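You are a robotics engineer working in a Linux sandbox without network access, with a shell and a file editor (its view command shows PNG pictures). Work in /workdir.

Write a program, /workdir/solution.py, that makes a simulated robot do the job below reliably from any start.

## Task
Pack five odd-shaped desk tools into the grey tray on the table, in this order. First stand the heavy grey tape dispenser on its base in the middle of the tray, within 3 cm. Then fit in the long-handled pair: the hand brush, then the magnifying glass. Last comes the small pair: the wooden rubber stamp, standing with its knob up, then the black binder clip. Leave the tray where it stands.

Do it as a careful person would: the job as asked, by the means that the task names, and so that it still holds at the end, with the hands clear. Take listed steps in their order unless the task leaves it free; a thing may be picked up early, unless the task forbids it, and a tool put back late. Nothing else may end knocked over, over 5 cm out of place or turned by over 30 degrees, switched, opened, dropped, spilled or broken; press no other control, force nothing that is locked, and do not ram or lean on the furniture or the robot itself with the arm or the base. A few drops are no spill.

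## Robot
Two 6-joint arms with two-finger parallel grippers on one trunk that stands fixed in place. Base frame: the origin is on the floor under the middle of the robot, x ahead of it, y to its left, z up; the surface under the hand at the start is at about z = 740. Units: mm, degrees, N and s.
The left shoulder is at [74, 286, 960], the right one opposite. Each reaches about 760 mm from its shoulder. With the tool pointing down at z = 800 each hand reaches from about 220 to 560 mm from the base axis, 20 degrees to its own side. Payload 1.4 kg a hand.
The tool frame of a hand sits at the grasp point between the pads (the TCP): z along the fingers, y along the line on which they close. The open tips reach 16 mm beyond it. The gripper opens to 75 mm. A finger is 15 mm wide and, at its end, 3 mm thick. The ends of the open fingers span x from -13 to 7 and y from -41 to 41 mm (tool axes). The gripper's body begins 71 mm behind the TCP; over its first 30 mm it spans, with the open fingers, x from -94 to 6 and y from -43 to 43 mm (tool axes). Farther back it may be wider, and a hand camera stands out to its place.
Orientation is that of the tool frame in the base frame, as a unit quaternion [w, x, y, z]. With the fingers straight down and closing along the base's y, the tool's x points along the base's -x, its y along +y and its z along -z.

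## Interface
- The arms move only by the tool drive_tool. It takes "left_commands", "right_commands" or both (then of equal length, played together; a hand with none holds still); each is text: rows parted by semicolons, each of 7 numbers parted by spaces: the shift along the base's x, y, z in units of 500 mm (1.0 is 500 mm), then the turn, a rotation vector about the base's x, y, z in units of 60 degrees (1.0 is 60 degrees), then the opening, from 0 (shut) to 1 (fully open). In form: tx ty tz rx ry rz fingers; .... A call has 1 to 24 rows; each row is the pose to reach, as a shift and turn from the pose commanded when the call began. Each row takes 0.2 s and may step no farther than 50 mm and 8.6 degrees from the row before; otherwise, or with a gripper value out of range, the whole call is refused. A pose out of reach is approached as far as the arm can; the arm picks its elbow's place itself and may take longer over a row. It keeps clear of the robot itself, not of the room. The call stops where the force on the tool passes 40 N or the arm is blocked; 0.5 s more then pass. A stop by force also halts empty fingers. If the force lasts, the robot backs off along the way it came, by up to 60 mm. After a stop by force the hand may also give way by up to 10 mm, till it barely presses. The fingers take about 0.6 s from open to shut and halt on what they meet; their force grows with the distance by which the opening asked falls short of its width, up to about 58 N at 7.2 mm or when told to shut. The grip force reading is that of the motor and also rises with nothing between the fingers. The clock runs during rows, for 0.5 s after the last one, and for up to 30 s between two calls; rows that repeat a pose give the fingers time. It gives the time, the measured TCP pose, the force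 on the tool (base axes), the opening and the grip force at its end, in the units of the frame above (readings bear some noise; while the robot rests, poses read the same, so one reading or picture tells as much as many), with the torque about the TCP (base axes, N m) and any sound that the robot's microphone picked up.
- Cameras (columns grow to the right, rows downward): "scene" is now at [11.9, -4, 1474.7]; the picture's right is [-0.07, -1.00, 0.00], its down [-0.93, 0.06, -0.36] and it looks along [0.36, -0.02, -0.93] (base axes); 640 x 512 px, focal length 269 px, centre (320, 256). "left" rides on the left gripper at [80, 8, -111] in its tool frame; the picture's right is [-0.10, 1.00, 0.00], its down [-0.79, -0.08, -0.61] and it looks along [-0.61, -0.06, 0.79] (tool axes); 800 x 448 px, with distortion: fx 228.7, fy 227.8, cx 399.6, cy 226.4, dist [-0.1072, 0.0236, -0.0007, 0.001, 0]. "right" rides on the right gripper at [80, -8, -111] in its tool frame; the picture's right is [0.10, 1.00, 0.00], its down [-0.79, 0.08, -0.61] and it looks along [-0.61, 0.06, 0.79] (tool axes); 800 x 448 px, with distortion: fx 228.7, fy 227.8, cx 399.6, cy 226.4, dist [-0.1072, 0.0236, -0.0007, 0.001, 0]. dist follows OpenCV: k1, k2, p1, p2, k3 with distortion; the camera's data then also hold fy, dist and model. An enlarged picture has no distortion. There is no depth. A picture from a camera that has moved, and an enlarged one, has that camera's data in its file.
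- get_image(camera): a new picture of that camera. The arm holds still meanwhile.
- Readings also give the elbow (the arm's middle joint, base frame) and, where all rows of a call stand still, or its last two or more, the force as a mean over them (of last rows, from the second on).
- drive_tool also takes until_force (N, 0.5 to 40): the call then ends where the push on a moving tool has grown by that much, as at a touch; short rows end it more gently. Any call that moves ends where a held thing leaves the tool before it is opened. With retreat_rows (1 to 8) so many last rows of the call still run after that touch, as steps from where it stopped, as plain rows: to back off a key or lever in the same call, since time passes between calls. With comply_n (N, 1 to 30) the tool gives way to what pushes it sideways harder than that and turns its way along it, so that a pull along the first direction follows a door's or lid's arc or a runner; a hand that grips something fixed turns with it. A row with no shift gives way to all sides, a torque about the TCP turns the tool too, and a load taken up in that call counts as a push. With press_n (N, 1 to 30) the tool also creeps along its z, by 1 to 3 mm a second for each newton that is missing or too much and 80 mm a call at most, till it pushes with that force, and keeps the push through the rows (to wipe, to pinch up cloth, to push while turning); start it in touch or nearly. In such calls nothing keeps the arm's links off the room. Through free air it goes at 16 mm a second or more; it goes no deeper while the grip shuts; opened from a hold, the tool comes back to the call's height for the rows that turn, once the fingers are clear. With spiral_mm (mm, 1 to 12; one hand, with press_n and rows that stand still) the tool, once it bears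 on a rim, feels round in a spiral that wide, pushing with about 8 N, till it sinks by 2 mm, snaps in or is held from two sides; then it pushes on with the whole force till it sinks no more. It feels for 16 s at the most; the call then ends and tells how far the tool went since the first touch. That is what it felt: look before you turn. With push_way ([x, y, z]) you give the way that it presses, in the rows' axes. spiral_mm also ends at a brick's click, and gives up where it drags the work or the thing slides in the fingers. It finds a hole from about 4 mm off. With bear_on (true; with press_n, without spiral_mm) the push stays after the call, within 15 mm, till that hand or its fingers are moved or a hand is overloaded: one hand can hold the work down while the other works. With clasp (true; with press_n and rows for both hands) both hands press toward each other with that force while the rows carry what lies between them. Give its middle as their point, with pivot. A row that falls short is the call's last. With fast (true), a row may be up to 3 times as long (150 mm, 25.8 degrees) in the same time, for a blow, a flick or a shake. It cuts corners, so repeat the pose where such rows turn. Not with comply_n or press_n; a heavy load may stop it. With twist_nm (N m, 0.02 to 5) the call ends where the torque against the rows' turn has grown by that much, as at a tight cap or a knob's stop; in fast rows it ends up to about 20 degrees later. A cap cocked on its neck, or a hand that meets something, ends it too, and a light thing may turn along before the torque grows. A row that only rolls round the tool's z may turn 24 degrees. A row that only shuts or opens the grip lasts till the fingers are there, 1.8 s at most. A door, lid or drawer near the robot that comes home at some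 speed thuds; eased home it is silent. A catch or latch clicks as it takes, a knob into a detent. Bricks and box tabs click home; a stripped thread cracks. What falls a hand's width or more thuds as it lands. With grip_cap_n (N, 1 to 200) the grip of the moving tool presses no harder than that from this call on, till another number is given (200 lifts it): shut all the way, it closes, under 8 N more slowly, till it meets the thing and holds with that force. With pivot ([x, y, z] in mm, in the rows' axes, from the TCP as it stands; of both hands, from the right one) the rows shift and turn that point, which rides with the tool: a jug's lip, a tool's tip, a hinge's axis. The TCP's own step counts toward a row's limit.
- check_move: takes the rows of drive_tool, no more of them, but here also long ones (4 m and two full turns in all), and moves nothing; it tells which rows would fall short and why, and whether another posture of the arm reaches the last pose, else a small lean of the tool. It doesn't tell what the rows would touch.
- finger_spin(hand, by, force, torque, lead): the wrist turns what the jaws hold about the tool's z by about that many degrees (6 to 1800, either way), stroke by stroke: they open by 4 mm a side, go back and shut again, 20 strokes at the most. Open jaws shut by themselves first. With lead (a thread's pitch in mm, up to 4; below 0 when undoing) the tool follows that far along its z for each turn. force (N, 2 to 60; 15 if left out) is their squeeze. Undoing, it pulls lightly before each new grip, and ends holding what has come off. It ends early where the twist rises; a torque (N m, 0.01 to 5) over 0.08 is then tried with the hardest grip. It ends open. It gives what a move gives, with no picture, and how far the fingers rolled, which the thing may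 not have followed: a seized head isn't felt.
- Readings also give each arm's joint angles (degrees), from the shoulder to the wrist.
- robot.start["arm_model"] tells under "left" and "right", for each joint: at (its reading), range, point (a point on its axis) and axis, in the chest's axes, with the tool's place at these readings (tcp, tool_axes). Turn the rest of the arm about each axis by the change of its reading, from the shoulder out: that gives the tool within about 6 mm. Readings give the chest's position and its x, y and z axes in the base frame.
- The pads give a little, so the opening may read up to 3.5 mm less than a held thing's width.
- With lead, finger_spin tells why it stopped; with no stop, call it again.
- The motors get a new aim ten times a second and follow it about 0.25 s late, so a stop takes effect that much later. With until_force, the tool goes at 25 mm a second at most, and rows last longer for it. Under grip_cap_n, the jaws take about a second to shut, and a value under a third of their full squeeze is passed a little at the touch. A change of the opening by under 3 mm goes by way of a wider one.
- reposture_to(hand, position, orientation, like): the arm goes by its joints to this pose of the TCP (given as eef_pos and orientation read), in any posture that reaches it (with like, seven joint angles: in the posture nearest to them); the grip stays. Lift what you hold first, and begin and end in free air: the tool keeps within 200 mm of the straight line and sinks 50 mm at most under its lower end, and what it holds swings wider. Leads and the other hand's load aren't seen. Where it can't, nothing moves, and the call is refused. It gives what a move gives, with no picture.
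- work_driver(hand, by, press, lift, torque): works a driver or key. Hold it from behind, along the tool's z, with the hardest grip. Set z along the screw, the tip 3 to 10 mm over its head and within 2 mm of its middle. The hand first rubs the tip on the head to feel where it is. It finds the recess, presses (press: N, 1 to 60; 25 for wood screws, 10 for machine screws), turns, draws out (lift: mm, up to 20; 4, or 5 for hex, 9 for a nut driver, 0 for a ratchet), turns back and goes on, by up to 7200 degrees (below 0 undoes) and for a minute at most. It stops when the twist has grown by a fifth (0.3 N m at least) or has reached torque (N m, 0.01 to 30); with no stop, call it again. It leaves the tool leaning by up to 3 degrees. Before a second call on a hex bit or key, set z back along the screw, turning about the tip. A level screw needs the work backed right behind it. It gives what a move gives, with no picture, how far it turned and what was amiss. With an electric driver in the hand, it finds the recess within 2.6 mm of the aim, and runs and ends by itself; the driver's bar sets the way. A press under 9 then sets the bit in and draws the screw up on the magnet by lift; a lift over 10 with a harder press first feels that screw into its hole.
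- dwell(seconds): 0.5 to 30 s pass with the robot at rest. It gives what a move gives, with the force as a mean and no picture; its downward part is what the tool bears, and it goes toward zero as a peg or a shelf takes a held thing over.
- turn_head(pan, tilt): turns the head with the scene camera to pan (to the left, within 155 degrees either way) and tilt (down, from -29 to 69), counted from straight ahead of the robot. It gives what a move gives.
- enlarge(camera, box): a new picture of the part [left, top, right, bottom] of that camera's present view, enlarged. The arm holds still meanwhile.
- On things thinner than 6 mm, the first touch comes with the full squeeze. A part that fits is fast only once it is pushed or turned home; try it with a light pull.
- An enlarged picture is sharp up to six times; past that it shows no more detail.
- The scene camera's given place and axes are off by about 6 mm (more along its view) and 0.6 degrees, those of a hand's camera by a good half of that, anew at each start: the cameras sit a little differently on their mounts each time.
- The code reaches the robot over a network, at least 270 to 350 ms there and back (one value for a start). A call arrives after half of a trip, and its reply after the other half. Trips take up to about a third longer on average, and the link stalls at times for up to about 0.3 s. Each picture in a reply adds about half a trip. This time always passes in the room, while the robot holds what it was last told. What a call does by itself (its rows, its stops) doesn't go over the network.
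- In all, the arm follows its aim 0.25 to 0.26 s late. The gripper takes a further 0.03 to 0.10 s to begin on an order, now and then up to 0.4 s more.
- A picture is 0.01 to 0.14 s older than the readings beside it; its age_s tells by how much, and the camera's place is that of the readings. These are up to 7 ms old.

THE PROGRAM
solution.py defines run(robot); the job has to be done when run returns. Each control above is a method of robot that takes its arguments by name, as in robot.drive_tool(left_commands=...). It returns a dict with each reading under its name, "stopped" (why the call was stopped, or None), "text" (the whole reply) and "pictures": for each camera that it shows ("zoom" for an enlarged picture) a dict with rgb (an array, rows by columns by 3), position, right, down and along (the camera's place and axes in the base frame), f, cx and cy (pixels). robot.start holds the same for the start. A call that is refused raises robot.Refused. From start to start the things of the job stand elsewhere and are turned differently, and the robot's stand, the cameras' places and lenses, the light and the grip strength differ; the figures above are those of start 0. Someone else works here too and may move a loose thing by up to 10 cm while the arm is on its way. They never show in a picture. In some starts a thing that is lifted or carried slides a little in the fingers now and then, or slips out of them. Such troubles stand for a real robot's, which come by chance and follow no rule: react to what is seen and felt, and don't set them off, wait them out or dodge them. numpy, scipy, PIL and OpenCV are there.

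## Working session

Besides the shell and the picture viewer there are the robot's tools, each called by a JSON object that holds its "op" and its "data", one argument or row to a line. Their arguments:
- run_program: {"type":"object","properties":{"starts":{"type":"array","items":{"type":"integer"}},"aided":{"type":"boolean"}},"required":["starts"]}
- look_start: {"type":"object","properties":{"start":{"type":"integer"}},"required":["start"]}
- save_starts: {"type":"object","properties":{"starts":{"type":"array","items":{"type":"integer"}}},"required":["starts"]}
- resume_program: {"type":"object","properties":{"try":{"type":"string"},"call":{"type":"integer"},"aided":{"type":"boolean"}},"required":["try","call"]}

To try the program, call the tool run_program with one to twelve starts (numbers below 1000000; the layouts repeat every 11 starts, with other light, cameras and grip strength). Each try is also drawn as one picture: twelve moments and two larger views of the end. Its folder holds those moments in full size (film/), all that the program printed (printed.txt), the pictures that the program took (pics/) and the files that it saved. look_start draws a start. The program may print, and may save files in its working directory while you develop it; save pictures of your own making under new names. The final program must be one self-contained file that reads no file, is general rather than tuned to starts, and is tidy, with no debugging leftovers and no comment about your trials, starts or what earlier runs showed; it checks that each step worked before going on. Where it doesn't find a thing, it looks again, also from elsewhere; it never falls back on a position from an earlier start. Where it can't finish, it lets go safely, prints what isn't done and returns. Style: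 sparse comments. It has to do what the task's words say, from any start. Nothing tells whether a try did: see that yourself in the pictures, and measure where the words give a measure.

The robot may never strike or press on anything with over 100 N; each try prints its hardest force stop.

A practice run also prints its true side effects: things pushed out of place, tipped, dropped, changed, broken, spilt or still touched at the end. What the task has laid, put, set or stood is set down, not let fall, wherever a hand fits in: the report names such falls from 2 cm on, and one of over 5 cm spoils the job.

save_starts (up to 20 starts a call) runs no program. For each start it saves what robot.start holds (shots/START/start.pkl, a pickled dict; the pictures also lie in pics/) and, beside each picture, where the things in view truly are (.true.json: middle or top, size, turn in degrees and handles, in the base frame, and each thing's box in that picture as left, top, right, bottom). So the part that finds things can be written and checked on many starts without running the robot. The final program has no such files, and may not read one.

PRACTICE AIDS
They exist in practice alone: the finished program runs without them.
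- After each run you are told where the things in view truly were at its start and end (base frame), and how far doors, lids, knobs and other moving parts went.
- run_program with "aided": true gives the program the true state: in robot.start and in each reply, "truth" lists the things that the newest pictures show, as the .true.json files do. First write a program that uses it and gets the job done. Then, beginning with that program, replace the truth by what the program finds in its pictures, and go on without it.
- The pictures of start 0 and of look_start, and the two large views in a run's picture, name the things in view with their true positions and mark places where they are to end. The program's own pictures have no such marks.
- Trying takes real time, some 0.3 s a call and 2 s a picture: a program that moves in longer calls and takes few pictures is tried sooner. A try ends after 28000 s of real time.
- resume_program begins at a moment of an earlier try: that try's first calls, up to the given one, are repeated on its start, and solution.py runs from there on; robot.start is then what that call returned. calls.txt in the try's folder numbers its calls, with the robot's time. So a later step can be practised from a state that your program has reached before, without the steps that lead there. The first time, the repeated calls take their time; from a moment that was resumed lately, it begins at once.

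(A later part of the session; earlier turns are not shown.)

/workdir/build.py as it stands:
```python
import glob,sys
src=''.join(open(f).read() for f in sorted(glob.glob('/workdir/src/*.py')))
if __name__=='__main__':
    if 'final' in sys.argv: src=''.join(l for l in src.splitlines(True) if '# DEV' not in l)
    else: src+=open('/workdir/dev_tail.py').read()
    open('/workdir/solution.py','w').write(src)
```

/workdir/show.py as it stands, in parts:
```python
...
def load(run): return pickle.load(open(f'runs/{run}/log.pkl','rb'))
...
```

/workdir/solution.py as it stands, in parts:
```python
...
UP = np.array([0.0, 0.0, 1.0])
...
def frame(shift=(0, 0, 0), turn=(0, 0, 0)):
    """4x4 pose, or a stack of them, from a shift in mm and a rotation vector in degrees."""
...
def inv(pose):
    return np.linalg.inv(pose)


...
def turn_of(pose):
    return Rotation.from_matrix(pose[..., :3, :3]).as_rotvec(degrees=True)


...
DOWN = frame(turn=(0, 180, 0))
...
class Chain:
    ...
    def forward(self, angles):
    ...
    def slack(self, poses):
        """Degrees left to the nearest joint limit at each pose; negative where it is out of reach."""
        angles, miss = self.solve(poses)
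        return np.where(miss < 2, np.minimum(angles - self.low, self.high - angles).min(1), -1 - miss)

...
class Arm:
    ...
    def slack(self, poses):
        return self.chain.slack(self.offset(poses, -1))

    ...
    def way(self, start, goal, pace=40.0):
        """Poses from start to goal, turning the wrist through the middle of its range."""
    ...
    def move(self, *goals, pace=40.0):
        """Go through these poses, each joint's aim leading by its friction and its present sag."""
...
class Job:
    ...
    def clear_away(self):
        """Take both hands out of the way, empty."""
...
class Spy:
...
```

```bash
cd /workdir; cat src/50_arm.py src/60_world.py
```

```text
# ---------------------------------------------------------------- the arms

OPEN = 75.0
DOWN = frame(turn=(0, 180, 0))
FRICTION = np.array([0.2, 0.65, 0.38, 0.3, 0.3, 0.26])  # degrees by which each joint trails its aim


class Trouble(Exception):
    """A step didn't work; the hand has to clear away and the table be looked at again."""


class Chain:
    """An arm's kinematics, for stacks of poses."""

    def __init__(self, model, chest):
        live = [j for j, axis in enumerate(model["axis"]) if np.any(axis)]
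        self.axes = unit(np.array(model["axis"], float)[live] @ chest[:3, :3].T)
        self.points = apply(chest, np.array(model["point"])[live])
        self.at = np.array(model["at"])[live]
        self.low, self.high = np.array(model["range"], float)[live].T
        self.low[2] = 24  # the elbow stays bent
        tool = frame(model["tcp"])
        tool[:3, :3] = np.transpose(model["tool_axes"])
        self.tool = chest @ tool

    def bearing(self, poses):
        return heading(poses[..., :3, 3] - self.points[0])

    def forward(self, angles):
        motion, axes, points = np.tile(np.eye(4), (len(angles), 1, 1)), [], []
        for axis, point, turn in zip(self.axes, self.points, (angles - self.at).T):
            axes.append(motion[:, :3, :3] @ axis)
            points.append(motion[:, :3, :3] @ point + motion[:, :3, 3])
            motion = motion @ about(point, turn=turn[:, None] * axis)
        poses, axes, points = motion @ self.tool, np.stack(axes, 1), np.stack(points, 1)
        return poses, np.concatenate([np.radians(np.cross(axes, poses[:, None, :3, 3] - points)), 3 * axes], 2)

    def solve(self, poses):
        """Joint angles for each pose, and by how much they miss it."""
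        angles = np.tile([0.0, 30, 90, 60, 90, 0], (len(poses), 1))
        angles[:, 0] = self.at[0] + self.axes[0, 2] * (self.bearing(poses) - self.bearing(self.tool))
        for _ in range(12):
            now, jacobian = self.forward(angles)
            miss = np.c_[poses[:, :3, 3] - now[:, :3, 3], 3 * turn_of(poses[:, :3, :3] @ np.swapaxes(now[:, :3, :3], 1, 2))]
            step = np.linalg.solve(jacobian @ np.swapaxes(jacobian, 1, 2) + 0.05 * np.eye(6), jacobian @ miss[..., None])[..., 0]
            step /= np.maximum(np.abs(step).max(1, keepdims=True) / 35, 1)
            angles = np.clip(angles + step, self.low - 1, self.high + 1)
        return angles, np.linalg.norm(miss, axis=1)

    def slack(self, poses):
        """Degrees left to the nearest joint limit at each pose; negative where it is out of reach."""
        angles, miss = self.solve(poses)
        return np.where(miss < 2, np.minimum(angles - self.low, self.high - angles).min(1), -1 - miss)

    def wrist(self, poses):
        """The frame of the wrist's motor, which sticks out away from the shoulder."""
        centre, along = apply(poses, [(-44, 0, -166)])[..., 0, :], poses[..., :3, 2]
        out = unit(np.cross(along, np.cross(centre - self.points[0], UP)))
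        frames = poses.copy()
        frames[..., :3, :] = np.stack([out, np.cross(along, out), along, centre], -1)
        return frames


class Arm:
    """One hand. pose is where the pictures say it is; read is where its motors say it is."""

    def __init__(self, robot, side):
        self.robot, self.side = robot, side
        start = robot.start
        chest = frame(start["chest position"])
        chest[:3, :3] = np.transpose(start["chest axes"])
        self.chain = Chain(start["arm_model"][side], chest)
        self.park = frame(self.chain.points[0] * (1, 1, 0) + (140, 220 if side == "left" else -220, TABLE + 220)) @ DOWN
        self.shift, self.turn = np.zeros(3), np.zeros(3)
        self.opening = OPEN
        self.held = self.imprint = None  # a body in the tool's frame, and how it looked when it was taken
        self.source = None  # the pose at which it was taken
        self.way_out = 0.0  # the slope of the way it came in by
        self.note(start)
        self.mount = inv(self.read) @ View.of(start["pictures"][side]).pose
        self.aim, self.lag, self.own_sag = self.angles, np.zeros(6), np.zeros(6)

    def note(self, reply):
        w, x, y, z = reply[self.side + "_orientation"]
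        self.read = frame(reply[self.side + "_eef_pos"], Rotation.from_quat([x, y, z, w]).as_rotvec(degrees=True))
        self.width = reply[self.side + "_gripper_width"]

    @property
    def angles(self):
        return self.chain.solve(self.read[None])[0][0]

    @property
    def sag(self):
        """By how much the joints fall short of their aim beyond their friction."""
        return self.aim - self.angles - self.lag

    @property
    def pose(self):
        return self.offset(self.read, 1)

    def offset(self, poses, sign):
        """Poses with the hand's error added or taken off; its tilt swings round with the arm."""
        swing = frame(turn=np.multiply.outer(self.chain.bearing(poses), UP))[..., :3, :3]
        return about(poses[..., :3, 3], sign * self.shift, sign * swing @ self.turn) @ poses

    def locate(self, pose):
        self.shift = pose[:3, 3] - self.read[:3, 3]
        self.turn = apply(frame(turn=-self.chain.bearing(self.read) * UP), turn_of(pose @ inv(self.read)))

    def slack(self, poses):
        return self.chain.slack(self.offset(poses, -1))

    def miss(self, goal):
        return np.linalg.norm(goal[:3, 3] - self.pose[:3, 3]) + 0.7 * np.linalg.norm(turn_of(goal @ inv(self.pose)))

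    def parts(self, pose):
        jaw = frame((0, self.width / 2, 0))
        return [Body(FINGER, pose @ jaw), Body(FINGER, pose @ MIRROR @ jaw), Body(PALM, pose)]

    def picture(self, box=(0, 0, 800, 448)):
        """A view in the tool's frame."""
        return View.of(self.robot.enlarge(camera=self.side, box=list(box))["pictures"]["zoom"]).at(self.mount)

    def calibrate(self):
        """Find how the camera sits on the hand from where it sees the fingers."""
        view = self.picture((200, 112, 600, 336))
        *fingers, palm = self.parts(np.eye(4))
        state, share = align([view], fingers, view.eye, np.array([3.2, 2.2, 2.2, 0.2, 0.2, 0.2]), [palm])
        log("mount", self.side, state, share)  # DEV
        if share > 0.25:
            self.mount = inv(about(view.eye, state[:3], state[3:])) @ view.pose

    def way(self, start, goal, pace=40.0):
        """Poses from start to goal, turning the wrist through the middle of its range."""
        yaws = [self.chain.bearing(p) + wrap(heading(p[:3, 1]) - 90 - self.chain.bearing(p)) for p in (start, goal)]
        tilts = [frame(turn=-yaw * UP) @ frame(turn=turn_of(p)) for yaw, p in zip(yaws, (start, goal))]
        shift, tilt = goal[:3, 3] - start[:3, 3], turn_of(tilts[1] @ inv(tilts[0]))
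        angle = abs(yaws[1] - yaws[0]) + np.linalg.norm(tilt)
        count = int(max(np.linalg.norm(shift) / pace, angle / min(pace / 4, 7.5))) + 1
        share = np.arange(1, count + 1)[:, None] / count
        return frame(start[:3, 3] + share * shift, (yaws[0] + share * (yaws[1] - yaws[0])) * UP) @ frame(turn=share * tilt) @ tilts[0]

    def send(self, aims):
        """Command these joint angles one after the other."""
        aims = np.vstack([self.aim, np.clip(aims, self.chain.low + 1, self.chain.high - 1)])
        poses = self.chain.forward(aims)[0]
        counts = np.maximum(np.linalg.norm(np.diff(poses[:, :3, 3], axis=0), axis=1) / 47,
                            np.linalg.norm(turn_of(poses[1:] @ inv(poses[:-1])), axis=1) / 8.2).astype(int) + 1
        aims = np.vstack([np.linspace(a, b, n + 1)[1:] for a, b, n in zip(aims, aims[1:], counts)])
        for part in np.array_split(aims, (len(aims) + 23) // 24):
            before, *poses = self.chain.forward(np.vstack([self.aim, part]))[0]
            rows = [(*(p[:3, 3] - before[:3, 3]) / 500, *turn_of(p @ inv(before)) / 60, self.opening / OPEN) for p in poses]
            try:
                reply = self.robot.drive_tool(**{self.side + "_commands": "; ".join(" ".join(f"{v:.5f}" for v in row) for row in rows)})
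            except self.robot.Refused as refusal:
                raise Trouble(f"a move of the {self.side} hand was refused: {refusal}")
            self.note(reply)
            self.aim = part[-1]
            halt = reply["stopped"] or next((key for key in reply if "out of reach" in key), None)
            if halt:
                self.aim, self.lag = self.angles, np.zeros(6)
            if self.held and self.width < 4:
                self.held = None
                raise Trouble(f"the {self.side} hand has lost what it held")
            if halt:
                raise Trouble(f"the {self.side} hand didn't finish its move ({halt})")

    def move(self, *goals, pace=40.0):
        """Go through these poses, each joint's aim leading by its friction and its present sag."""
        ends = [self.read] + [self.offset(goal, -1) for goal in goals]
        path = np.concatenate([self.way(a, b, pace) for a, b in zip(ends, ends[1:])])
        sag, last, aims = self.sag, self.angles, []
        for angles in self.chain.solve(path)[0]:
            moving = np.abs(angles - last) > 0.06
            self.lag = np.where(moving, np.sign(angles - last) * FRICTION, self.lag)
            last = np.where(moving, angles, last)
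            aims.append(angles + sag + self.lag)
        self.send(aims)
        log("move", self.side[0], goals[-1][:3, 3], "left", goals[-1][:3, 3] - self.pose[:3, 3], turn_of(goals[-1] @ inv(self.pose)), "sag", self.sag)  # DEV

    def reach(self, goal, within, tries=3, pace=15.0):
        """Move, then work off what is missing, unless something is in the way. Gives the miss."""
        miss = self.miss(goal)
        for _ in range(tries):
            if miss < within:
                break
            self.move(goal, pace=pace)
            before, miss = miss, self.miss(goal)
            if miss > max(0.7 * before, 6):
                break
        return miss

    def relax(self):
        """Stop pushing and carrying, so that the hand doesn't spring when it comes free."""
        self.lag = np.zeros(6)
        self.send(np.linspace(self.aim, self.angles + self.own_sag, 4)[1:])

    def jaws(self, opening):
        self.opening = float(np.clip(opening, 0, OPEN))
        self.send([self.aim] * 3)


# ---------------------------------------------------------------- what is where

FLOOR = 4.0  # of the tray, over the table
INSIDE = np.array([166.0, 121.0])
SLIDE = np.array([5, 0.5, 5, 1, 6, 1])  # how a thing may shift and turn between the pads


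class World:
    """Where the tray and the tools are, in a frame in which the tray stands level on the table."""

    def __init__(self, robot):
        self.robot = robot
        self.tools = make_tools()
        self.tray = self.tray_share = self.crate = self.head = None
        self.fix = np.eye(4)

    def bodies(self, without=None):
        return [self.tray] + [tool.body for tool in self.tools if tool.body and tool is not without]

    def margin(self, points):
        """How far points are inside the tray's walls."""
        return (INSIDE - np.abs(apply(inv(self.tray.pose), points)[..., :2])).min(-1)

    def contains(self, body):
        return self.margin(apply(body.pose, body.shape.cloud[::20])).min() > -6

    def ground(self, points):
        return TABLE + FLOOR * (self.margin(points) > -4)

    def turn_head(self, pan, tilt):
        self.robot.turn_head(pan=pan, tilt=tilt)
        self.head = View.of(self.robot.get_image(camera="scene")["pictures"]["scene"])

    def picture(self, points, least=53):
        """An enlarged scene view that holds these points."""
        pixels = self.head.at(self.head.pose @ self.fix).project(points)[0]
        low, high = pixels.min(0), pixels.max(0)
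        half = np.array([1, 0.8]) * min(max(least, *(high - low) / (2, 1.6)), 160)
        centre = np.clip((low + high) / 2, half, self.head.size - half)
        reply = self.robot.enlarge(camera="scene", box=[int(round(v)) for v in (*(centre - half), *(centre + half))])
        view = View.of(reply["pictures"]["zoom"])
        return view.at(view.pose @ self.fix)

    def overview(self):
        (near, right), (far, left) = AREA
        return [self.picture(np.array([(near, side, TABLE), (far, 0, TABLE + 165), (near, 0, TABLE)]))
                for side in (left, right)]

    def find_tray(self):
        """Find the tray, and from its size and slant the scene camera's error; then the clear box."""
        views = self.overview()
        loose = np.array([5, 5, 6, 0.5, 0.5, 2])
        for span in (12, 180):
            found = [settle(views, body, sigma=loose) for body in candidates(views, TRAY, np.eye(4), np.arange(-span, span + 1, 3))]
            share, tray = max(((support(views, [body])[0], body) for body in found), key=lambda f: f[0])
            if share > 0.25:
                break
        log("tray", share)  # DEV
        if share < 0.22:
            return None
        self.tray, self.tray_share = Body(TRAY, frame((*tray.pose[:2, 3], TABLE), heading(tray.pose[:3, 0]) * UP)), share
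        motion = self.tray.pose @ inv(tray.pose)
        self.fix = self.fix @ inv(views[0].pose) @ motion @ views[0].pose
        views = [view.at(motion @ view.pose) for view in views]
        found = [settle(views, body) for body in candidates(views, CRATE, np.eye(4), np.arange(0, 180, 3), AREA + (120, 0))]
        share, crate = max(((support(views, [body])[0], body) for body in found), key=lambda f: f[0])
        self.crate = crate if share > 0.17 else None
        log("crate", share, crate.pose[:3, 3], heading(crate.pose[:3, 0]))  # DEV
        return views

    def follow_tray(self, views):
        """If the tray no longer shows where it stood, find it again; what lies in it has gone with it."""
        others = self.bodies()[1:]
        share = support(views, [self.tray], others)[0]
        log("tray", share)  # DEV
        if share > 0.8 * self.tray_share:
            return
        yaws = heading(self.tray.pose[:3, 0]) + np.arange(-30, 31, 3)
        found = [self.tray] + candidates(views, TRAY, np.eye(4), yaws, around(self.tray))
        found = [settle(views, body, others, ON_TABLE * (1, 1, 0, 0, 0, 0.5)) for body in found]
        best, tray = max(((support(views, [body], others)[0], body) for body in found), key=lambda f: f[0])
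        log("tray again", best, tray.distance(self.tray))  # DEV
        if best > max(1.15 * share, 0.22):
            for tool in self.tools:
                if tool.body and tool.set_down and self.contains(tool.body):
                    tool.body = tool.set_down = tool.body.moved(tray.pose @ inv(self.tray.pose))
            self.tray = tray
        self.tray_share = max(best, share)

    def ranked(self, tool, views, bodies, others):
        """The bodies fitted to the views, each with its merit, the best first."""
        found = []
        for body in bodies:
            body = settle(views, body, others)
            merit = support(views, [body], others, 2 * body.shape.radius)[0] + 0.3 * tint(views, body, others)
            merit += 0.12 * self.contains(body) * bool(tool.set_down)
            merit -= 0.12 * sum(body.distance(mirage) < 20 for mirage in tool.mirages)
            found.append((merit, body))
        return sorted(found, key=lambda f: -f[0])

    def search(self, tool, views, rests, area):
        found = [body for rest in rests for body in candidates(views, tool.shape, rest, tool.yaws, area, 8)]
        found = [body.moved(frame((self.ground(body.middle) - TABLE) * UP)) for body in found]
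        solid = self.bodies(tool)[1:]
        return [body for body in found if not any(other.holds(body.middle) for other in solid)]

    def unmoved(self, tool, views):
        """Whether the views still show a tool where it was, or can't show that place at all."""
        others = self.bodies(tool)
        body = settle(views, tool.body, others, widths=(2.5, 1.2))
        share, length = support(views, [body], others)
        colour, hidden = tint(views, body, others), length < 0.45 * support(views, [body])[1]
        log("unmoved", tool.name, share, colour, hidden, body.distance(tool.body), check(self, tool))  # DEV
        if hidden:
            return bool(tool.set_down)
        if share + 0.3 * colour < tool.sure * (0.55 if tool.set_down else 0.8) or body.distance(tool.body) > 6:
            return False
        tool.body = body
        return True

    def find(self, tool, views, hand=()):
        """Look for a tool near where it was, then everywhere, then lying in other ways. Tells whether it is sure."""
        others = self.bodies(tool) + list(hand)
        best = (tool.sure, tool.set_down) if tool.set_down else (0.75 * tool.sure, None)
        stages = [(tool.rests[:1], AREA), (tool.rests[1:], AREA)]
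        if tool.body:
            stages.insert(0, (tool.rests, around(tool.body)))
        for rests, area in stages:
            found = self.ranked(tool, views, self.search(tool, views, rests, area), others)
            rivals = [body for merit, body in found if merit > max(found[0][0] - 0.12, 0.45 * tool.sure)]
            if hand:
                best = max([best] + found[:1], key=lambda f: f[0])
            for _ in range(0 if hand else 3):
                if rivals:
                    here = [body for body in rivals if np.linalg.norm(body.middle - rivals[0].middle) < 60]
                    rivals = [body for body in rivals if body not in here]
                    zoom = self.picture(np.vstack([apply(body.pose, body.shape.corners) for body in here]))
                    best = max(best, self.ranked(tool, [zoom], here, others)[0], key=lambda f: f[0])
            if best[0] > tool.sure:
                break
        tool.body = best[1]
        log("find", tool.name, best[0], check(self, tool))  # DEV
        return best[0] > tool.sure

    def survey(self, views=None):
        """Bring the places of all tools up to date. Gives those that it isn't sure of."""
        if not views:
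            views = self.overview()
            self.follow_tray(views)
        moved = [tool for tool in self.tools if not (tool.body and self.unmoved(tool, views))]
        return [tool for tool in moved if not self.find(tool, views)]

    def feel(self, arm, view):
        """Follow the held tool if it no longer looks as it did when it was taken."""
        mark, fingers, pivot = Body(arm.imprint, arm.held.pose), arm.parts(np.eye(4)), np.zeros(3)
        share, length = support([view], [mark], fingers)
        state, better = align([view], [mark], pivot, SLIDE, fingers)
        log("held", share, length, state, better)  # DEV
        if better > max(share + 0.08, 0.4) and length > 60:
            arm.held = arm.held.moved(about(pivot, state[:3], state[3:]))

    def observe(self, arm, rough, target=None):
        """Take a picture from the hand; from it, correct the hand's pose and the places of things near it.
        The target is the tool that it goes for. Gives the view and the parts of the hand."""
        view = arm.picture()
        if arm.held:
            self.feel(arm, view)
        pose = arm.pose
        view, pivot = view.at(pose @ view.pose), pose[:3, 3]
        parts = arm.parts(pose) + ([arm.held.moved(pose)] if arm.held else [])
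        tools = [tool for tool in self.tools if tool.body]
        sigma = np.array([7, 7, 5, 1.8, 1.8, 1.8]) * rough
        state, share = align([view], self.bodies(), pivot, sigma, parts)
        own = [np.zeros(6)] + [np.array([1, 1, 0.1, 0.1, 0.1, 1]) * (3 if tool is target else 1.5) for tool in tools]
        state, bodies = refine([view], self.bodies(), pivot, sigma, parts, (2.5, 1.6, 1.2), state, own)
        motion = inv(about(pivot, state[:3], state[3:]))
        view, parts = view.at(motion @ view.pose), [part.moved(motion) for part in parts]
        share = support([view], bodies, parts)[0]
        marks = [support([view], [body], parts + [b for b in bodies if b is not body]) for body in bodies[1:]]
        log("observe", arm.side, state, share, *(f"{t.name[:2]}:{m[0]:.2f}/{m[1]:.0f}" for t, m in zip(tools, marks) if m[1]))  # DEV
        sketch(view, bodies + parts)  # DEV
        if target and marks[tools.index(target)][0] < 0.22:
            target.mirages.append(target.body)
            raise Trouble(f"the {target.name} isn't where it was")
        if share < 0.2:
            raise Trouble(f"the {arm.side} hand's camera doesn't show what was expected")
        arm.locate(motion @ pose)
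        for tool, body, (share, length) in zip(tools, bodies[1:], marks):
            if share > 0.22 and length > tool.shape.radius * 3:
                tool.body = body
        return view, parts
```

```bash
cd /workdir; cat src/70_plan.py
```

```text
# ---------------------------------------------------------------- planning

HOVER = 100.0
HEIGHTS = np.array([0, 14, 32, 54, 77, HOVER])
JAW_POINTS = np.vstack([sieved(FINGER.cloud, 8), FINGER.edge[FINGER.edge[:, 2] > -20][::2]])
PALM_POINTS = sieved(np.vstack([PALM.cloud, HAND_CAMERA.cloud]), 15)
PALM_POINTS = PALM_POINTS[PALM_POINTS[:, 2] > -170]
WRIST_POINTS = sieved(WRIST.cloud[WRIST.cloud[:, 2] > -5], 12)
Plan = namedtuple("Plan", "cost pose opening tilt")


class Room:
    """Distance from the things on the table, on a grid."""

    ORIGIN, CELL, SIZE, FAR = np.array([100.0, -700.0, TABLE]), np.array([2.0, 2.0, 4.0]), (380, 700, 50), 28

    def __init__(self, world, without=None):
        self.world = world
        solid = np.zeros(self.SIZE, bool)
        for body in world.bodies(without):
            points = apply(body.pose, body.shape.cloud)
            solid[self.cells(points[points[:, 2] > TABLE + 5])] = True
        solid = np.logical_or.accumulate(solid[..., ::-1], 2)[..., ::-1].copy()
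        if world.crate:
            middles = self.ORIGIN + self.CELL * (np.moveaxis(np.indices((*self.SIZE[:2], 1)), 0, -1) + 0.5)
            x, y, _ = np.moveaxis(np.abs(apply(inv(world.crate.pose), middles)), -1, 0)
            levels, (z, length, width) = np.arange(self.SIZE[2]) * self.CELL[2], np.transpose(CRATE_BULK)
            solid |= (x < np.interp(levels, z, length, right=0)) & (y < np.interp(levels, z, width))
        flat = np.array([np.uint16((2 * np.minimum(cv2.distanceTransform(np.uint8(~layer), cv2.DIST_L2, 5), self.FAR / 2)) ** 2)
                         for layer in np.moveaxis(solid, 2, 0)])
        near = flat.copy()
        for k in range(1, self.FAR // 4):
            np.minimum(near[k:], flat[:-k] + (4 * k) ** 2, out=near[k:])
            np.minimum(near[:-k], flat[k:] + (4 * k) ** 2, out=near[:-k])
        self.squares = np.moveaxis(near, 0, 2)

    def cells(self, points):
        index = np.clip((points - self.ORIGIN) / self.CELL, 0, np.subtract(self.SIZE, 1)).astype(int)
        return index[..., 0], index[..., 1], index[..., 2]

    def gap(self, poses, points):
        stack = poses.reshape(-1, 4, 4)
        least = [self.squares[self.cells(apply(stack[i:i + 200], points))].min(1) for i in range(0, len(stack) + 1, 200)]
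        return np.sqrt(np.concatenate(least).astype(float)).reshape(poses.shape[:-2])

    def hand_gap(self, arm, poses, openings):
        jaw = frame(np.multiply.outer(openings, (0, 0.5, 0)))
        return np.minimum.reduce([self.gap(poses @ jaw, JAW_POINTS), self.gap(poses @ MIRROR @ jaw, JAW_POINTS),
                                  self.gap(poses, PALM_POINTS), self.gap(arm.chain.wrist(poses), WRIST_POINTS)])

    def height(self, arm, poses, openings):
        """Of the hand's lowest corner over the table or the tray's floor."""
        jaw = frame(np.multiply.outer(openings, (0, 0.5, 0)))
        corners = [apply(poses @ jaw, FINGER.corners), apply(poses @ MIRROR @ jaw, FINGER.corners),
                   apply(poses, HAND_CAMERA.corners) - 8 * UP, apply(arm.chain.wrist(poses), WRIST.corners) - 15 * UP]
        return np.concatenate(corners, -2)[..., 2].min(-1) - self.world.ground(poses[..., :3, 3])


def raised(poses, height, tilt=0.0):
    """The poses on the way in from above; with tilt, the way slopes sideways to pass under something."""
    axis = unit(np.cross(poses[..., :3, 1], UP)) * tilt
    return about(poses[..., :3, 3], height * frame(turn=axis)[..., :3, 2], axis * min(height / 30, 1)) @ poses


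def rate(arm, room, poses, widths, costs, tilts=(0,), leeway=0.0, most_lift=6.0, batch=150):
    """For tool poses at which to take or leave something: plans for those in reach that have room.
    The cheapest are tried first, till the rest can't come within leeway of the best."""
    lean = slant(-poses[:, :3, 2])
    wrist = np.abs(wrap(heading(poses[:, :3, 1]) - 90 - arm.chain.bearing(poses)))
    costs = costs + (lean / 22) ** 2
    index = np.flatnonzero((lean < 56) & (np.abs(poses[:, 2, 1]) < 0.42) & (wrist < 130) & (widths < OPEN - 8))
    index = index[np.argsort(costs[index])]
    plans, best, checked = {}, np.inf, 0
    for first in range(0, len(index), batch):
        part = index[first:first + batch]
        if costs[part[0]] > best + leeway or checked > (900 if plans else 3000):
            break
        slack = arm.slack(poses[part])
        part, slack = part[slack > 3], slack[slack > 3]
        checked += len(part)
        for tilt in tilts if len(part) else ():
            least = np.minimum(slack, arm.slack(raised(poses[part], HOVER, tilt)) + 1)
            price = costs[part] + abs(tilt) / 12 + np.where(least > 3, 6 * np.exp(-np.abs(least) / 6), np.inf)
            for spare, risk in ((13, 0), (9, 0.3), (6, 1), (4, 2.5)):
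                keep = price + risk < np.minimum([plans[k].cost if k in plans else np.inf for k in part], best + leeway)
                if not keep.any():
                    break
                chosen = part[keep]
                openings = np.minimum(widths[chosen] + 2 * spare, OPEN)
                lift = np.maximum(1 - room.height(arm, poses[chosen], openings), 0)
                ends = frame(lift[:, None] * UP) @ poses[chosen]
                gap = room.hand_gap(arm, np.array([raised(ends, h, tilt) for h in HEIGHTS]), openings).min(0)
                total = price[keep] + risk + (lift / 2.5) ** 2 + 12 * np.exp(-gap / 4.5)
                for k in np.flatnonzero((gap > 0) & (lift < most_lift)):
                    if chosen[k] not in plans or total[k] < plans[chosen[k]].cost:
                        plans[chosen[k]] = Plan(total[k], ends[k], openings[k], tilt)
                        best = min(best, total[k])
    return dict(sorted(plans.items(), key=lambda item: item[1].cost))


def slots(world, room, tool, rest):
    """Poses in the tray for a tool that lies as rest, and their costs."""
    if tool is world.tools[0]:
        # Lengthwise and a little off the middle, to leave the brush a lane on its own side.
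        brush = world.tools[1].body
        side = np.sign(apply(inv(world.tray.pose), brush.middle)[1]) if brush else 1
        poses = world.tray.pose @ np.array([frame((x, -side * y, FLOOR), (0, 0, flip - side * yaw))
                                            for x, y, yaw in ((11, 12, 12), (11, 12, 40), (3, 16, 90)) for flip in (0, 180)])
        return poses, np.repeat([0, 3, 4], 2) + 12 * np.exp(-room.gap(poses, tool.points) / 4)
    outline = sieved(apply(rest, tool.shape.cloud) * (1, 1, 0), 6) + 2 * UP
    grid = np.stack(np.meshgrid(np.arange(-150, 151, 3), np.arange(-108, 109, 3), [FLOOR]), -1).reshape(-1, 3)
    patch = np.floor(grid[:, :2] / 45 + 0.5) @ (1, 100)
    hull = outline[ConvexHull(outline[:, :2]).vertices]
    poses, costs = [], []
    for yaw in range(0, 360, 5 if tool.shape.radius > 90 else 15):
        flat = apply(frame(turn=yaw * UP), hull)[:, :2]
        gap = np.minimum(INSIDE - (grid[:, :2] + flat.max(0)), INSIDE - (4, 0) + (grid[:, :2] + flat.min(0))).min(1)
        keep = np.flatnonzero(gap > 1)
        if len(keep):
            tried = world.tray.pose @ frame(grid[keep], yaw * UP)
            gap = np.minimum(gap[keep], room.gap(tried, outline))
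            for label in np.unique(patch[keep]):
                best = np.argmax(np.where(patch[keep] == label, gap, -1))
                if gap[best] > 1:
                    poses.append(tried[best] @ rest)
                    costs.append(12 * np.exp(-gap[best] / 6))
    poses, costs = np.array(poses).reshape(-1, 4, 4), np.array(costs)
    if len(poses):
        middles = apply(poses, tool.shape.middle[None])[:, 0]
        costs += 1.5 * np.any([body.hides(world.head.eye, middles - 4 * UP) for body in world.bodies(tool)], 0)
    order = np.argsort(costs)[:200]
    return poses[order], costs[order]


def spots(world, room, tool, rest):
    """Poses on the table where a tool may wait, and their costs: the places where tools were found."""
    homes = [other.home for other in world.tools if other.home is not None] + [tool.body.middle]
    poses = np.array([frame((*home[:2], TABLE), yaw * UP) @ rest for home in homes for yaw in range(0, 360, 15)])
    gap = room.gap(poses, tool.points)
    ends = apply(inv(world.tray.pose) @ poses, tool.points)[..., 0]
    keep = (gap > 4) & (ends.min(1) > -95 - tool.shape.radius / 2) & (ends.max(1) < 190) & (world.margin(poses[:, :3, 3]) < 0)
    return poses[keep], 12 * np.exp(-gap[keep] / 10)


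def twist(arm, poses, others):
    """The cost of turning the wrist between two stacks of poses."""
    turns = [wrap(heading(p[..., :3, 1]) - 90 - arm.chain.bearing(p)) for p in (poses, others)]
    return np.abs(turns[0] - turns[1]) / 150


def plan_transfer(arms, room, tool, places, place_costs):
    """The arm, the grasp, its width and the index of the place that cost least together."""
    options = []
    for arm in arms if len(places) else ():
        grasps = rate(arm, room, tool.body.pose @ tool.grips, tool.widths, tool.costs, (0, -8, 8, -15, 15), 6)
        grips = list(grasps)[:50]
        if grips:
            starts = np.array([grasps[g].pose for g in grips])
            poses = places[:, None] @ inv(tool.body.pose) @ starts
            costs = np.add.outer(place_costs, [grasps[g].cost for g in grips]) + twist(arm, poses, starts)
            ends = rate(arm, room, poses.reshape(-1, 4, 4), np.tile(tool.widths[grips], len(places)), costs.ravel())
            for k in list(ends)[:1]:
                place, grip = divmod(k, len(grips))
                options.append((ends[k].cost, arm, grasps[grips[grip]], tool.widths[grips[grip]], place))
                log("option", arm.side, describe(grasps[grips[grip]]), describe(ends[k]))  # DEV
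    return min(options, key=lambda option: option[0])[1:] if options else None


def crowding(arms, room, later, places):
    """The cost of each place for coming near the one that suits a later tool best."""
    if not later.body or later.set_down:
        return 0.0
    wanted, costs = slots(room.world, room, later, later.rest_like(later.body.pose))
    plan = plan_transfer(arms, Room(room.world, later), later, wanted, costs)
    return 6 * np.exp(-np.square((places - wanted[plan[-1]])[:, :2, 3] / 75).sum(1)) if plan else 0.0


def route(arm, room, goal):
    """Poses to pass on the way to goal: straight if there is room, else higher up or nearer the robot."""
    start, options = arm.pose, []
    for back, up in ((0, 0), (0, 30), (40, 30), (0, 70), (60, 70), (110, 70)):
        stops = [frame((-back, 0, up)) @ pose for pose in (start, goal)] * bool(up) + [goal]
        path = np.concatenate([arm.way(a, b, 15) for a, b in zip([start] + stops, stops)])
        gap = room.hand_gap(arm, path, np.full(len(path), arm.width if arm.held else max(arm.opening, arm.width)))
        if arm.held:
            gap = np.minimum(gap, room.gap(path @ arm.held.pose, sieved(arm.held.shape.cloud, 8)))
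        overreach = min(max(-arm.slack(path).min(), 0), 30)
        options.append((min(gap.min() - min(gap[0], gap[-1], 16), 0) - overreach / 2 - (up + back) / 60, stops))
        if options[-1][0] > -1.5:
            break
    log("route", [round(o[0], 1) for o in options])  # DEV
    return max(options, key=lambda option: option[0])[1]
```

```bash
cd /workdir; cat src/80_job.py; cat dev_tail.py; cat mock.py
```

```text
# ---------------------------------------------------------------- the job

class Job:
    def __init__(self, robot):
        self.world = World(robot)
        self.arms = [Arm(robot, side) for side in ("left", "right")]

    def prepare(self):
        world = self.world
        self.clear_away()
        for pan, tilt in ((0, 60), (8, 52), (-8, 66)):
            world.turn_head(pan, tilt)
            views = world.find_tray()
            if views:
                break
        else:
            return False
        world.survey(views)
        for arm in self.arms:
            arm.calibrate()
            with suppress(Trouble):
                world.observe(arm, 1.6)
        return True

    def look_around(self, tool):
        """Look for a tool with the hands' cameras, from beside the tray and from over it."""
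        for out, arm in itertools.product((340, 60), self.arms):
            goal = frame((330, np.sign(arm.park[1, 3]) * out, TABLE + 190)) @ DOWN
            before = tool.body
            with suppress(Trouble):
                arm.move(*route(arm, Room(self.world), goal))
                view, parts = self.world.observe(arm, 1.3)
                if self.world.find(tool, [view], parts):
                    break
            tool.body = before or tool.body
            self.clear_away()
        self.clear_away()

    def in_place(self, tool):
        """Whether it lies in the tray as the job asks."""
        if not (tool.body and self.world.contains(tool.body)):
            return False
        pose = inv(self.world.tray.pose) @ tool.body.pose
        if tool is self.world.tools[0] and np.linalg.norm(pose[:2, 3]) > 26:
            return False
        return slant(pose[:3, 2]) < 10 or not tool.upright

    def packed(self, tool):
        return bool(tool.set_down) and self.in_place(tool)

    def pick(self, arm, tool, grasp, width):
        hold = inv(tool.body.pose) @ grasp.pose
        arm.opening, arm.way_out = grasp.opening, grasp.tilt

        def above(height):
            return raised(tool.body.pose @ hold, height, grasp.tilt)

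        arm.move(*route(arm, Room(self.world), above(HOVER)))
        self.world.observe(arm, 1.0, tool)
        clear = max(apply(tool.body.pose, tool.points)[:, 2].max() - grasp.pose[2, 3] + 28, 34)
        arm.reach(above(clear), 5, pace=25)
        arm.own_sag = arm.sag
        self.world.observe(arm, 0.4, tool)
        tool.distrust(hold)
        tool.mirages = []
        if tool.home is None and self.world.margin(tool.body.middle) < 0:
            tool.home = tool.body.middle
        for height, within in [(clear, 4)] + [(30, 4)] * bool(clear > 42) + [(12, 3.5), (0, 2.5)]:
            if arm.reach(above(height), within, 3 if height else 2, pace=10) > 8:
                raise Trouble(f"the fingers don't get down round the {tool.name}")
        log("at grasp", (inv(above(0)) @ arm.pose)[:3, 3], turn_of(inv(above(0)) @ arm.pose))  # DEV
        held, lift = tool.body.moved(inv(arm.pose)), [above(30), above(HOVER)]
        arm.relax()
        arm.jaws(0)
        log("grip", arm.width, width)  # DEV
        if not width - 8 < arm.width < width + 8:
            arm.jaws(grasp.opening)
            raise Trouble(f"the fingers didn't close on the {tool.name} as they should")
        arm.held, arm.source = held.moved(frame((0, -apply(held.pose, hold[:3, 3])[1], 0))), arm.pose
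        view = arm.picture()
        arm.imprint = Imprint(view, arm.held, arm.parts(np.eye(4)))
        sketch(view, [Body(arm.imprint, arm.held.pose)], "i")  # DEV
        tool.body = tool.set_down = None
        with suppress(Trouble):
            arm.move(*lift, pace=15)
            arm.reach(lift[-1], 8)
        arm.way_out = 0

    def touch_down(self, arm, goal, start, step):
        """Come down toward goal and past it till something bears the hand."""
        short = 0
        for height in np.arange(start - step, -18, -step):
            aim = frame(height * UP) @ goal
            arm.move(aim, pace=10)
            before, short = short, arm.pose[2, 3] - aim[2, 3]
            if before > 1 and short > 3 + step / 2:
                break

    def place(self, arm, tool, slot, opening, fall):
        """Set the held tool down at slot; it is let go no higher than fall over it."""
        def above(height):
            return frame(height * UP) @ slot @ inv(arm.held.pose)

        for height, within in ((84, 4), (56, 4), (32, 4), (fall + 5, 3.5)):
            if arm.reach(above(height), within) > 10:
                raise Trouble(f"something is in the way of the {tool.name}")
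            if height == 32:
                self.world.observe(arm, 0.4)
        self.touch_down(arm, above(0), fall + 5, 4)
        height = arm.pose[2, 3] - above(0)[2, 3]
        log("down", height, (inv(above(0)) @ arm.pose)[:3, 3])  # DEV
        if height > fall:
            raise Trouble(f"the {tool.name} doesn't get all the way down")
        arm.relax()
        shift = arm.pose[:2, 3] - above(0)[:2, 3]
        arm.held = None
        tool.body = Body(tool.shape, frame((*shift, 0)) @ slot)
        tool.set_down = tool.body if self.world.contains(tool.body) else None
        before = arm.pose  # DEV
        arm.jaws(max(opening, arm.width + 8))
        log("sprang", arm.pose[:3, 3] - before[:3, 3], check(self.world, tool))  # DEV
        top = raised(arm.pose, HOVER)
        arm.move(raised(arm.pose, 25), pace=10)
        arm.move(top)
        self.world.observe(arm, 0.7)
        log("left", check(self.world, tool))  # DEV

    def deliver(self, arm, room, tool, places, costs, chosen):
        """Carry the held tool to the chosen place, or to another if that turns out not to do."""
        failures = 0
        for _ in range(8):
            try:
                arm.jaws(0)
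                self.rise(arm)
                hover = raised(places[chosen] @ inv(arm.held.pose), HOVER)
                arm.move(*route(arm, room, hover), pace=25)
                arm.reach(hover, 8, 2)
                self.world.observe(arm, 1.0)
                favour = 2.0 * (np.arange(len(costs)) == chosen)
                ends = rate(arm, room, places @ inv(arm.held.pose), np.full(len(costs), arm.width), costs - favour, most_lift=12)
                if not ends:
                    break
                moved = Body(tool.shape, places[chosen])
                chosen = next(iter(ends))
                log("end", chosen, describe(ends[chosen]), (inv(self.world.tray.pose) @ places[chosen])[:3, 3], heading(places[chosen][:3, 0]))  # DEV
                if moved.distance(Body(tool.shape, places[chosen])) < 25:
                    lift = (ends[chosen].pose @ arm.held.pose - places[chosen])[2, 3]
                    return self.place(arm, tool, places[chosen], ends[chosen].opening, min(9 + lift + 4 * failures, 19))
            except Trouble as trouble:
                if not arm.held:
                    raise
                print(trouble)
                log("trouble", trouble)  # DEV
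                failures += 1
                if failures == 4:
                    break
                costs = costs + 2 * failures * (np.linalg.norm(places[:, :2, 3] - places[chosen][:2, 3], axis=1) < 30)
        raise Trouble(f"no place was found for the {tool.name} as it is held")

    def transfer(self, tool):
        world, room = self.world, Room(self.world, tool)
        rest = tool.rests[0] if tool.upright else tool.rest_like(tool.body.pose)
        (inside, costs), (outside, outside_costs) = slots(world, room, tool, rest), spots(world, room, tool, rest)
        if tool is world.tools[-2]:
            costs = costs + crowding(self.arms, room, world.tools[-1], inside)
        plan, first = plan_transfer(self.arms, room, tool, inside, costs), 0
        if not plan and self.in_place(tool):
            tool.set_down = tool.body
            return
        if not plan:
            plan, first = plan_transfer(self.arms, room, tool, outside, outside_costs), len(inside)
        if not plan:
            raise Trouble(f"there is no way to take the {tool.name} and fit it in")
        arm, grasp, width, chosen = plan
        log("plan", tool.name, arm.side, describe(grasp), "table" * bool(first))  # DEV
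        self.pick(arm, tool, grasp, width)
        if not arm.held:
            raise Trouble(f"the {tool.name} has slipped out")
        self.deliver(arm, room, tool, np.concatenate([inside, outside]), np.r_[costs, outside_costs + 25], first + chosen)

    def rise(self, arm):
        """Take the hand, and what it holds, up over the things on the table."""
        points = [apply(arm.pose, [(0, 0, 16)])] + ([apply(arm.pose @ arm.held.pose, arm.held.shape.corners)] if arm.held else [])
        height = TABLE + HOVER - np.vstack(points)[:, 2].min()
        if height > 12:
            path = [raised(arm.pose, h, arm.way_out) for h in (min(30, height), height)]
            arm.move(*path, pace=15)
            arm.reach(path[-1], 10, 2)
        arm.way_out = 0

    def put_back(self, arm):
        """Set what the hand holds down where it came from or, failing that, where it is."""
        with suppress(Trouble):
            self.rise(arm)
            arm.move(*route(arm, Room(self.world), raised(arm.source, HOVER)), pace=25)
        if arm.held:
            height = apply(arm.pose @ arm.held.pose, arm.held.shape.corners)[:, 2].min() - TABLE
            with suppress(Trouble):
                self.touch_down(arm, raised(arm.pose, -height), height, 8)
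        arm.held = None

    def clear_away(self):
        """Take both hands out of the way, empty."""
        for arm, _ in itertools.product(self.arms, range(4)):
            with suppress(Trouble):
                if arm.held:
                    self.put_back(arm)
                if arm.miss(arm.park) > 30:
                    if self.world.tray:
                        arm.relax()
                        if arm.opening == 0:
                            arm.jaws(arm.width + 16)
                        self.rise(arm)
                    arm.move(*(route(arm, Room(self.world), arm.park) if self.world.tray else [arm.park]))

    def run(self):
        if not self.prepare():
            print("Not done: the tray wasn't found, so nothing is packed.")
            return
        tools, tries, doubtful = self.world.tools, Counter(), []
        while tool := next((tool for tool in tools if not self.packed(tool) and tries[tool] < 8), None):
            tries[tool] += 1
            before = tool.body
            try:
                if not tool.body or tool in doubtful and tries[tool] > 1:
                    tries[tool] += 1
                    self.look_around(tool)
                if not tool.body:
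                    raise Trouble(f"the {tool.name} wasn't found")
                self.transfer(tool)
            except Trouble as trouble:
                print(trouble)
                log("trouble", trouble)  # DEV
            self.clear_away()
            tool.body = tool.body or before
            doubtful = self.world.survey()
            for tool in doubtful:
                if tool.set_down and tool.upright:
                    self.look_around(tool)
        left = [tool.name for tool in tools if not self.packed(tool)]
        print("Not done: " + ", ".join(left) if left else "All five tools are packed.")


def run(robot):
    robot = Spy(robot)  # DEV
    Job(robot).run()
    robot.finish()  # DEV


import pickle, time
np.set_printoptions(precision=1, suppress=True, linewidth=200)
SPY = None
NAMES = ('letter tray', 'tape dispenser', 'hand brush', 'magnifying glass', 'rubber stamp', 'binder clip')

class Spy:
    def __init__(s, robot):
        global SPY
        SPY = s; s.r = robot; s.start = robot.start; s.Refused = robot.Refused; s.truth = {}; s.n = 0; s.t = 0; s.k = 0; s.t0 = time.time(); s.lines = []
        s.see(robot.start)
        pickle.dump((0, 'start', {}, {k: v for k, v in robot.start.items() if k not in ('pictures', 'text', 'truth')}), open('calls.pkl', 'ab'))
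    def see(s, r):
        s.t = r.get('t', s.t)
        for t in r.get('truth', []):
            if 'centre' in t and t['name'] in NAMES: s.truth[t['name']] = t
    def __getattr__(s, name):
        def call(**kw):
            r = getattr(s.r, name)(**kw); s.n += 1; s.see(r)
            pickle.dump((s.n, name, kw, {k: v for k, v in r.items() if k not in ('pictures', 'text', 'truth')}), open('calls.pkl', 'ab'))
            if r.get('stopped'): log('STOPPED', r['stopped'])
            for line in r['text'].splitlines():
                if 'sound' in line or 'heard' in line: log('SOUND', line)
            return r
        return call
    def finish(s):
        log('end; real', time.time() - s.t0, 'cpu', time.process_time())

def log(*a):
    line = f'[{SPY.n if SPY else 0} {SPY.t if SPY else 0:.0f}s] ' + ' '.join(f'{x:.2f}' if isinstance(x, (float, np.floating)) else str(x).replace('np.float64', '') for x in a)
    if SPY: open('log.txt', 'a').write(line + '\n')
    else: print(line)

def describe(p):
    return f'(c{p.cost:.1f} p{p.pose[:3, 3]} yaw{wrap(heading(p.pose[:3, 1]) - 90):.0f} lean{slant(-p.pose[:3, 2]):.0f} roll{90 - slant(p.pose[:3, 1]):.0f} open{p.opening:.0f} tilt{p.tilt})'

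def check(world, tool):
    if not tool.body: return 'NONE'
    p = inv(world.tray.pose) @ tool.body.pose
    out = f'{p[:3, 3]} yaw {heading(p[:3, 0]):.0f} tilt {slant(p[:3, 2]):.0f}'
    if SPY and tool.name in SPY.truth and 'letter tray' in SPY.truth:
        t, y = SPY.truth[tool.name], SPY.truth['letter tray']
        q = apply(inv(frame((*y['centre'][:2], TABLE), (0, 0, y['yaw'] + 90))), t['centre'])
        out += f" | true {q} yaw {t['yaw'] - y['yaw'] - 90:.0f} tilt {t.get('tilt')}"
    return out

def sketch(view, bodies, tag='o'):
    if not SPY: return
    im = (np.clip(view.rgb / np.percentile(view.rgb, 99), 0, 1) ** .7 * 255).astype(np.uint8)
    for o in outlines([view], bodies):
        for (u, v), k in zip(o.pixel, o.support()):
            cv2.circle(im, (int(u * 16), int(v * 16)), 10, (int(255 * (1 - min(1, k * 1.6))), int(255 * min(1, k * 1.6)), 0), -1, cv2.LINE_AA, 4)
    cv2.putText(im, str(SPY.n), (5, 25), 0, .9, (255, 0, 255), 2)
    cv2.imwrite(f'{tag}{SPY.n:03d}.jpg', im[..., ::-1], [cv2.IMWRITE_JPEG_QUALITY, 88])
    pickle.dump(dict(pose=view.pose, f=view.f, centre=view.centre, n=SPY.n, poses=[(len(b.shape.corners), b.pose) for b in bodies], truth=dict(SPY.truth)), open(f'{tag}{SPY.n:03d}.pkl', 'wb'))
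"""logic smoke test: ideal robot, vision replaced by truth, with injected troubles"""
from core import *
from truth import truth
G=log.__globals__
class Mock:
    class Refused(Exception): pass
    def __init__(s,n,slip,seed):
        s.start=pickle.load(open('shots/0/start.pkl','rb')); s.rng=np.random.default_rng(seed); s.slip=slip; s.n=0
        s.tr=truth(n); s.true={t:truepose(s.tr[t]) for t in NAMES}
        s.pose={}; s.width={}; s.held={}
        for side in ('left','right'):
            w,x,y,z=s.start[side+'_orientation']; s.pose[side]=frame(s.start[side+'_eef_pos'],Rotation.from_quat([x,y,z,w]).as_rotvec(degrees=True)); s.width[side]=75.; s.held[side]=None
        s.cmd=dict(s.pose)
    def reply(s):
        r=dict(stopped=None)
        for side,p in s.pose.items():
            x,y,z,w=Rotation.from_matrix(p[:3,:3]).as_quat(); r[side+'_orientation']=[w,x,y,z]; r[side+'_eef_pos']=p[:3,3]; r[side+'_gripper_width']=s.width[side]
        return r
    def drop(s,side,fall):
        t,h=s.held[side]; p=s.pose[side]@h; rest=t.rest_like(p) if not fall else t.rests[s.rng.integers(len(t.rests))]
        q=p@inv(rest); g=s.job.world.ground(p[:3,3]); s.true[t.name]=frame((*q[:2,3],g),heading(q[:3,0])*UP)@rest; s.held[side]=None
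        print('   mock:', 'SLIP' if fall else 'let go', t.name, 'from', round(apply(p,t.shape.corners)[:,2].min()-g,1))
    def drive_tool(s,**kw):
        s.n+=1
        for side in ('left','right'):
            if side+'_commands' not in kw: continue
            rows=np.array([r.split() for r in kw[side+'_commands'].split(';')],float); assert len(rows)<=24
            st=np.diff(np.vstack([np.zeros(6),rows[:,:6]]),axis=0); assert np.linalg.norm(st[:,:3],axis=1).max()*500<50
            r=rows[-1]; c=s.cmd[side]; s.cmd[side]=c=about(c[:3,3],r[:3]*500,r[3:6]*60)@c; p=c.copy(); o=r[6]*75
            if s.held[side]:
                t,h=s.held[side]; pts=apply(p@h,t.shape.corners); low=pts[:,2].min()-s.job.world.ground(pts.mean(0))
                if low<0: p[2,3]-=low
            s.pose[side]=p
            if s.held[side]:
                if o>s.width[side]: s.drop(side,False); s.width[side]=o
                elif low>10 and s.rng.random()<s.slip: s.drop(side,True); s.width[side]=0
            else:
                if o<s.width[side]-3:
                    for t in s.job.world.tools:
                        h=inv(p)@s.true[t.name]; x,y,z=apply(h,t.points).T; b=(z<16)&(x<8)&(x>z-20)&(np.abs(y)<s.width[side]/2)&(z>-50)
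                        if b.any() and np.ptp(y[b])>o: s.held[side]=(t,h); o=np.ptp(y[b])
                s.width[side]=o
        return s.reply()
def patch(m):
    def find_tray(w):
        w.tray=Body(TRAY,m.true['letter tray']); c=np.array(m.tr['letter tray']['centre']); w.crate=Body(CRATE,frame((c[0]+274,c[1]-315,740),(0,0,90))); return [1]
    def survey(w,views=None):
        for t in w.tools: t.body=Body(t.shape,m.true[t.name])
        return []
    def observe(w,arm,rough,target=None):
        if arm.held: arm.held=Body(arm.held.shape,m.held[arm.side][1])
        return None,[]
    World.find_tray=find_tray; World.survey=survey; World.observe=observe; World.find=lambda *a:True
    World.turn_head=lambda w,*a:setattr(w,'head',View.of(m.start['pictures']['scene'])); Arm.calibrate=lambda a:None
    Arm.picture=lambda a,*k:View.of(m.start['pictures'][a.side]).at(a.mount)
    G['FRICTION']=np.zeros(6)
    G['log']=lambda *a: a[0] in ('plan',) and print('  ',*a)
if __name__=='__main__':
    slip=float(sys.argv[1])
    for n in map(int,sys.argv[2:]):
        m=Mock(n%11,slip,n); patch(m); t0=time.time(); m.job=Job(m); print('--',n); m.job.run(); print('calls',m.n,'cpu',round(time.time()-t0))
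```

```bash
cd /workdir; cat core.py; cat x_sway.py | head -50; python - <<'E'
import pickle
s=pickle.load(open('shots/0/start.pkl','rb'))
for k,v in s['arm_model']['left'].items(): print(k,v)
E
grep -h "would meet" -r runs/017*/ 2>/dev/null | cut -c1-400 | head
```

```text
import build,time,pickle,sys,glob
exec(compile(build.src+open('/workdir/dev_tail.py').read(),'all','exec'))
from show import *
cv2.setNumThreads(1)
def truepose(t): return frame([*t['centre'][:2],t['foot_top_z'][0]],[0,0,t['yaw']+(90 if t['name']=='letter tray' else 0)])
def draw(view,bodies,others=(),s=1):
    im=cv2.resize(bright(view.rgb),None,fx=s,fy=s,interpolation=cv2.INTER_CUBIC)
    for o in outlines([view],bodies,others):
        for (u,v),k in zip((o.pixel+.5)*s-.5,o.support()): cv2.circle(im,(int(u*16),int(v*16)),14,(int(255*(1-min(1,k*1.6))),int(255*min(1,k*1.6)),0),-1,cv2.LINE_AA,4)
    return im

def run(robot):
    robot = Spy(robot); job = Job(robot); job.clear_away()
    for arm, s in zip(job.arms[:1], (1,)):
        for q in [(-1, 55, 47, 70, 89, 40), (-1, 55, 47, 60, 89, 40), (-1, 55, 47, 50, 89, 40), (-1, 55, 47, 70, 89, 0), (33, 55, 38, 70, 95, 26), (33, 55, 38, 60, 95, 26), (33, 45, 58, 70, 95, 26), (10, 35, 70, 70, 95, 26), (-1, 55, 47, 70, 89, 80)]:
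            goal = arm.chain.forward(np.array([q], float))[0][0]
            if goal[2, 3] < 865: log('skip', q, goal[:3, 3]); continue
            with suppress(Trouble):
                arm.move(frame((-80, 0, 0)) @ goal); arm.move(goal)
            P = [arm.read[:3, 3]]; J = [arm.angles]; T = []
            for k in range(6):
                r = robot.dwell(seconds=0.5); arm.note(r); P.append(arm.read[:3, 3]); J.append(arm.angles); T.append(np.linalg.norm(r[arm.side + '_wrist_torque']) * 10)
            P = np.array(P); log('sway', q, P[-1], 'dz', P[:, 2] - P[-1, 2], 'dx', P[:, 0] - P[-1, 0], 'ptp', np.ptp(J, axis=0), max(T))
        job.clear_away()
at [43.48, 15.61, 0.0, 90.86, 73.17, 90.29, 43.28]
range [[-148.0, 173.0], [-88.0, 118.0], [0.0, 0.0], [2.0, 175.0], [-88.0, 88.0], [2.0, 178.0], [-118.0, 118.0]]
point [[60.0, 300.0, -40.9], [74.5, 286.2, 0.0], [74.5, 286.2, 0.0], [126.1, 237.3, 254.3], [308.9, 64.0, 242.3], [337.9, 36.5, 168.5], [309.5, 63.6, 133.0]]
axis [[0.0, 0.0, -1.0], [0.6881, 0.7256, 0.0], [0.0, 0.0, 0.0], [0.6881, 0.7256, 0.0], [0.6881, 0.7256, 0.0], [0.7256, -0.6881, 0.006], [-0.0079, 0.0004, 1.0]]
slides [False, False, False, False, False, False, False]
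tcp [266.5, 63.7, 1.7]
tool_axes [[-1.0, 0.0035, -0.0079], [0.0035, 1.0, -0.0004], [0.0079, -0.0004, -1.0]]
```

```bash
cd /workdir; cat > x_check.py <<'E'

def run(robot):
    robot = Spy(robot); job = Job(robot); job.clear_away()
    rng = np.random.default_rng(1); out = []
    for arm, s in zip(job.arms, (1, -1)):
        arm.move(frame((360, s * 150, 930)) @ DOWN)
        base = arm.chain.forward(arm.aim[None])[0][0]
        n = 0
        while n < 350:
            pos = np.array([rng.uniform(200, 420), s * rng.uniform(-170, 450), rng.uniform(750, 930)])
            az = rng.uniform(0, 360); lean = rng.uniform(0, 55)
            p = frame(pos, lean * np.array([np.cos(np.radians(az)), np.sin(np.radians(az)), 0])) @ frame(turn=rng.uniform(-180, 180) * UP) @ DOWN
            if arm.chain.slack(p[None])[0] < 3: continue
            n += 1
            path = arm.way(base, p, 160)
            path = path[np.unique(np.linspace(0, len(path) - 1, 4).astype(int))]
            rows = [(*(q[:3, 3] - base[:3, 3]) / 500, *turn_of(q @ inv(base)) / 60, 1) for q in path]
            r = robot.r.check_move(**{arm.side + "_commands": "; ".join(" ".join(f"{v:.5f}" for v in row) for row in rows)})
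            out.append((arm.side, p, len(rows), r['text']))
        job.clear_away()
    pickle.dump(out, open('check.pkl', 'wb'))
E
python build.py; cat x_check.py >> solution.py
```

```text
(no output)
```

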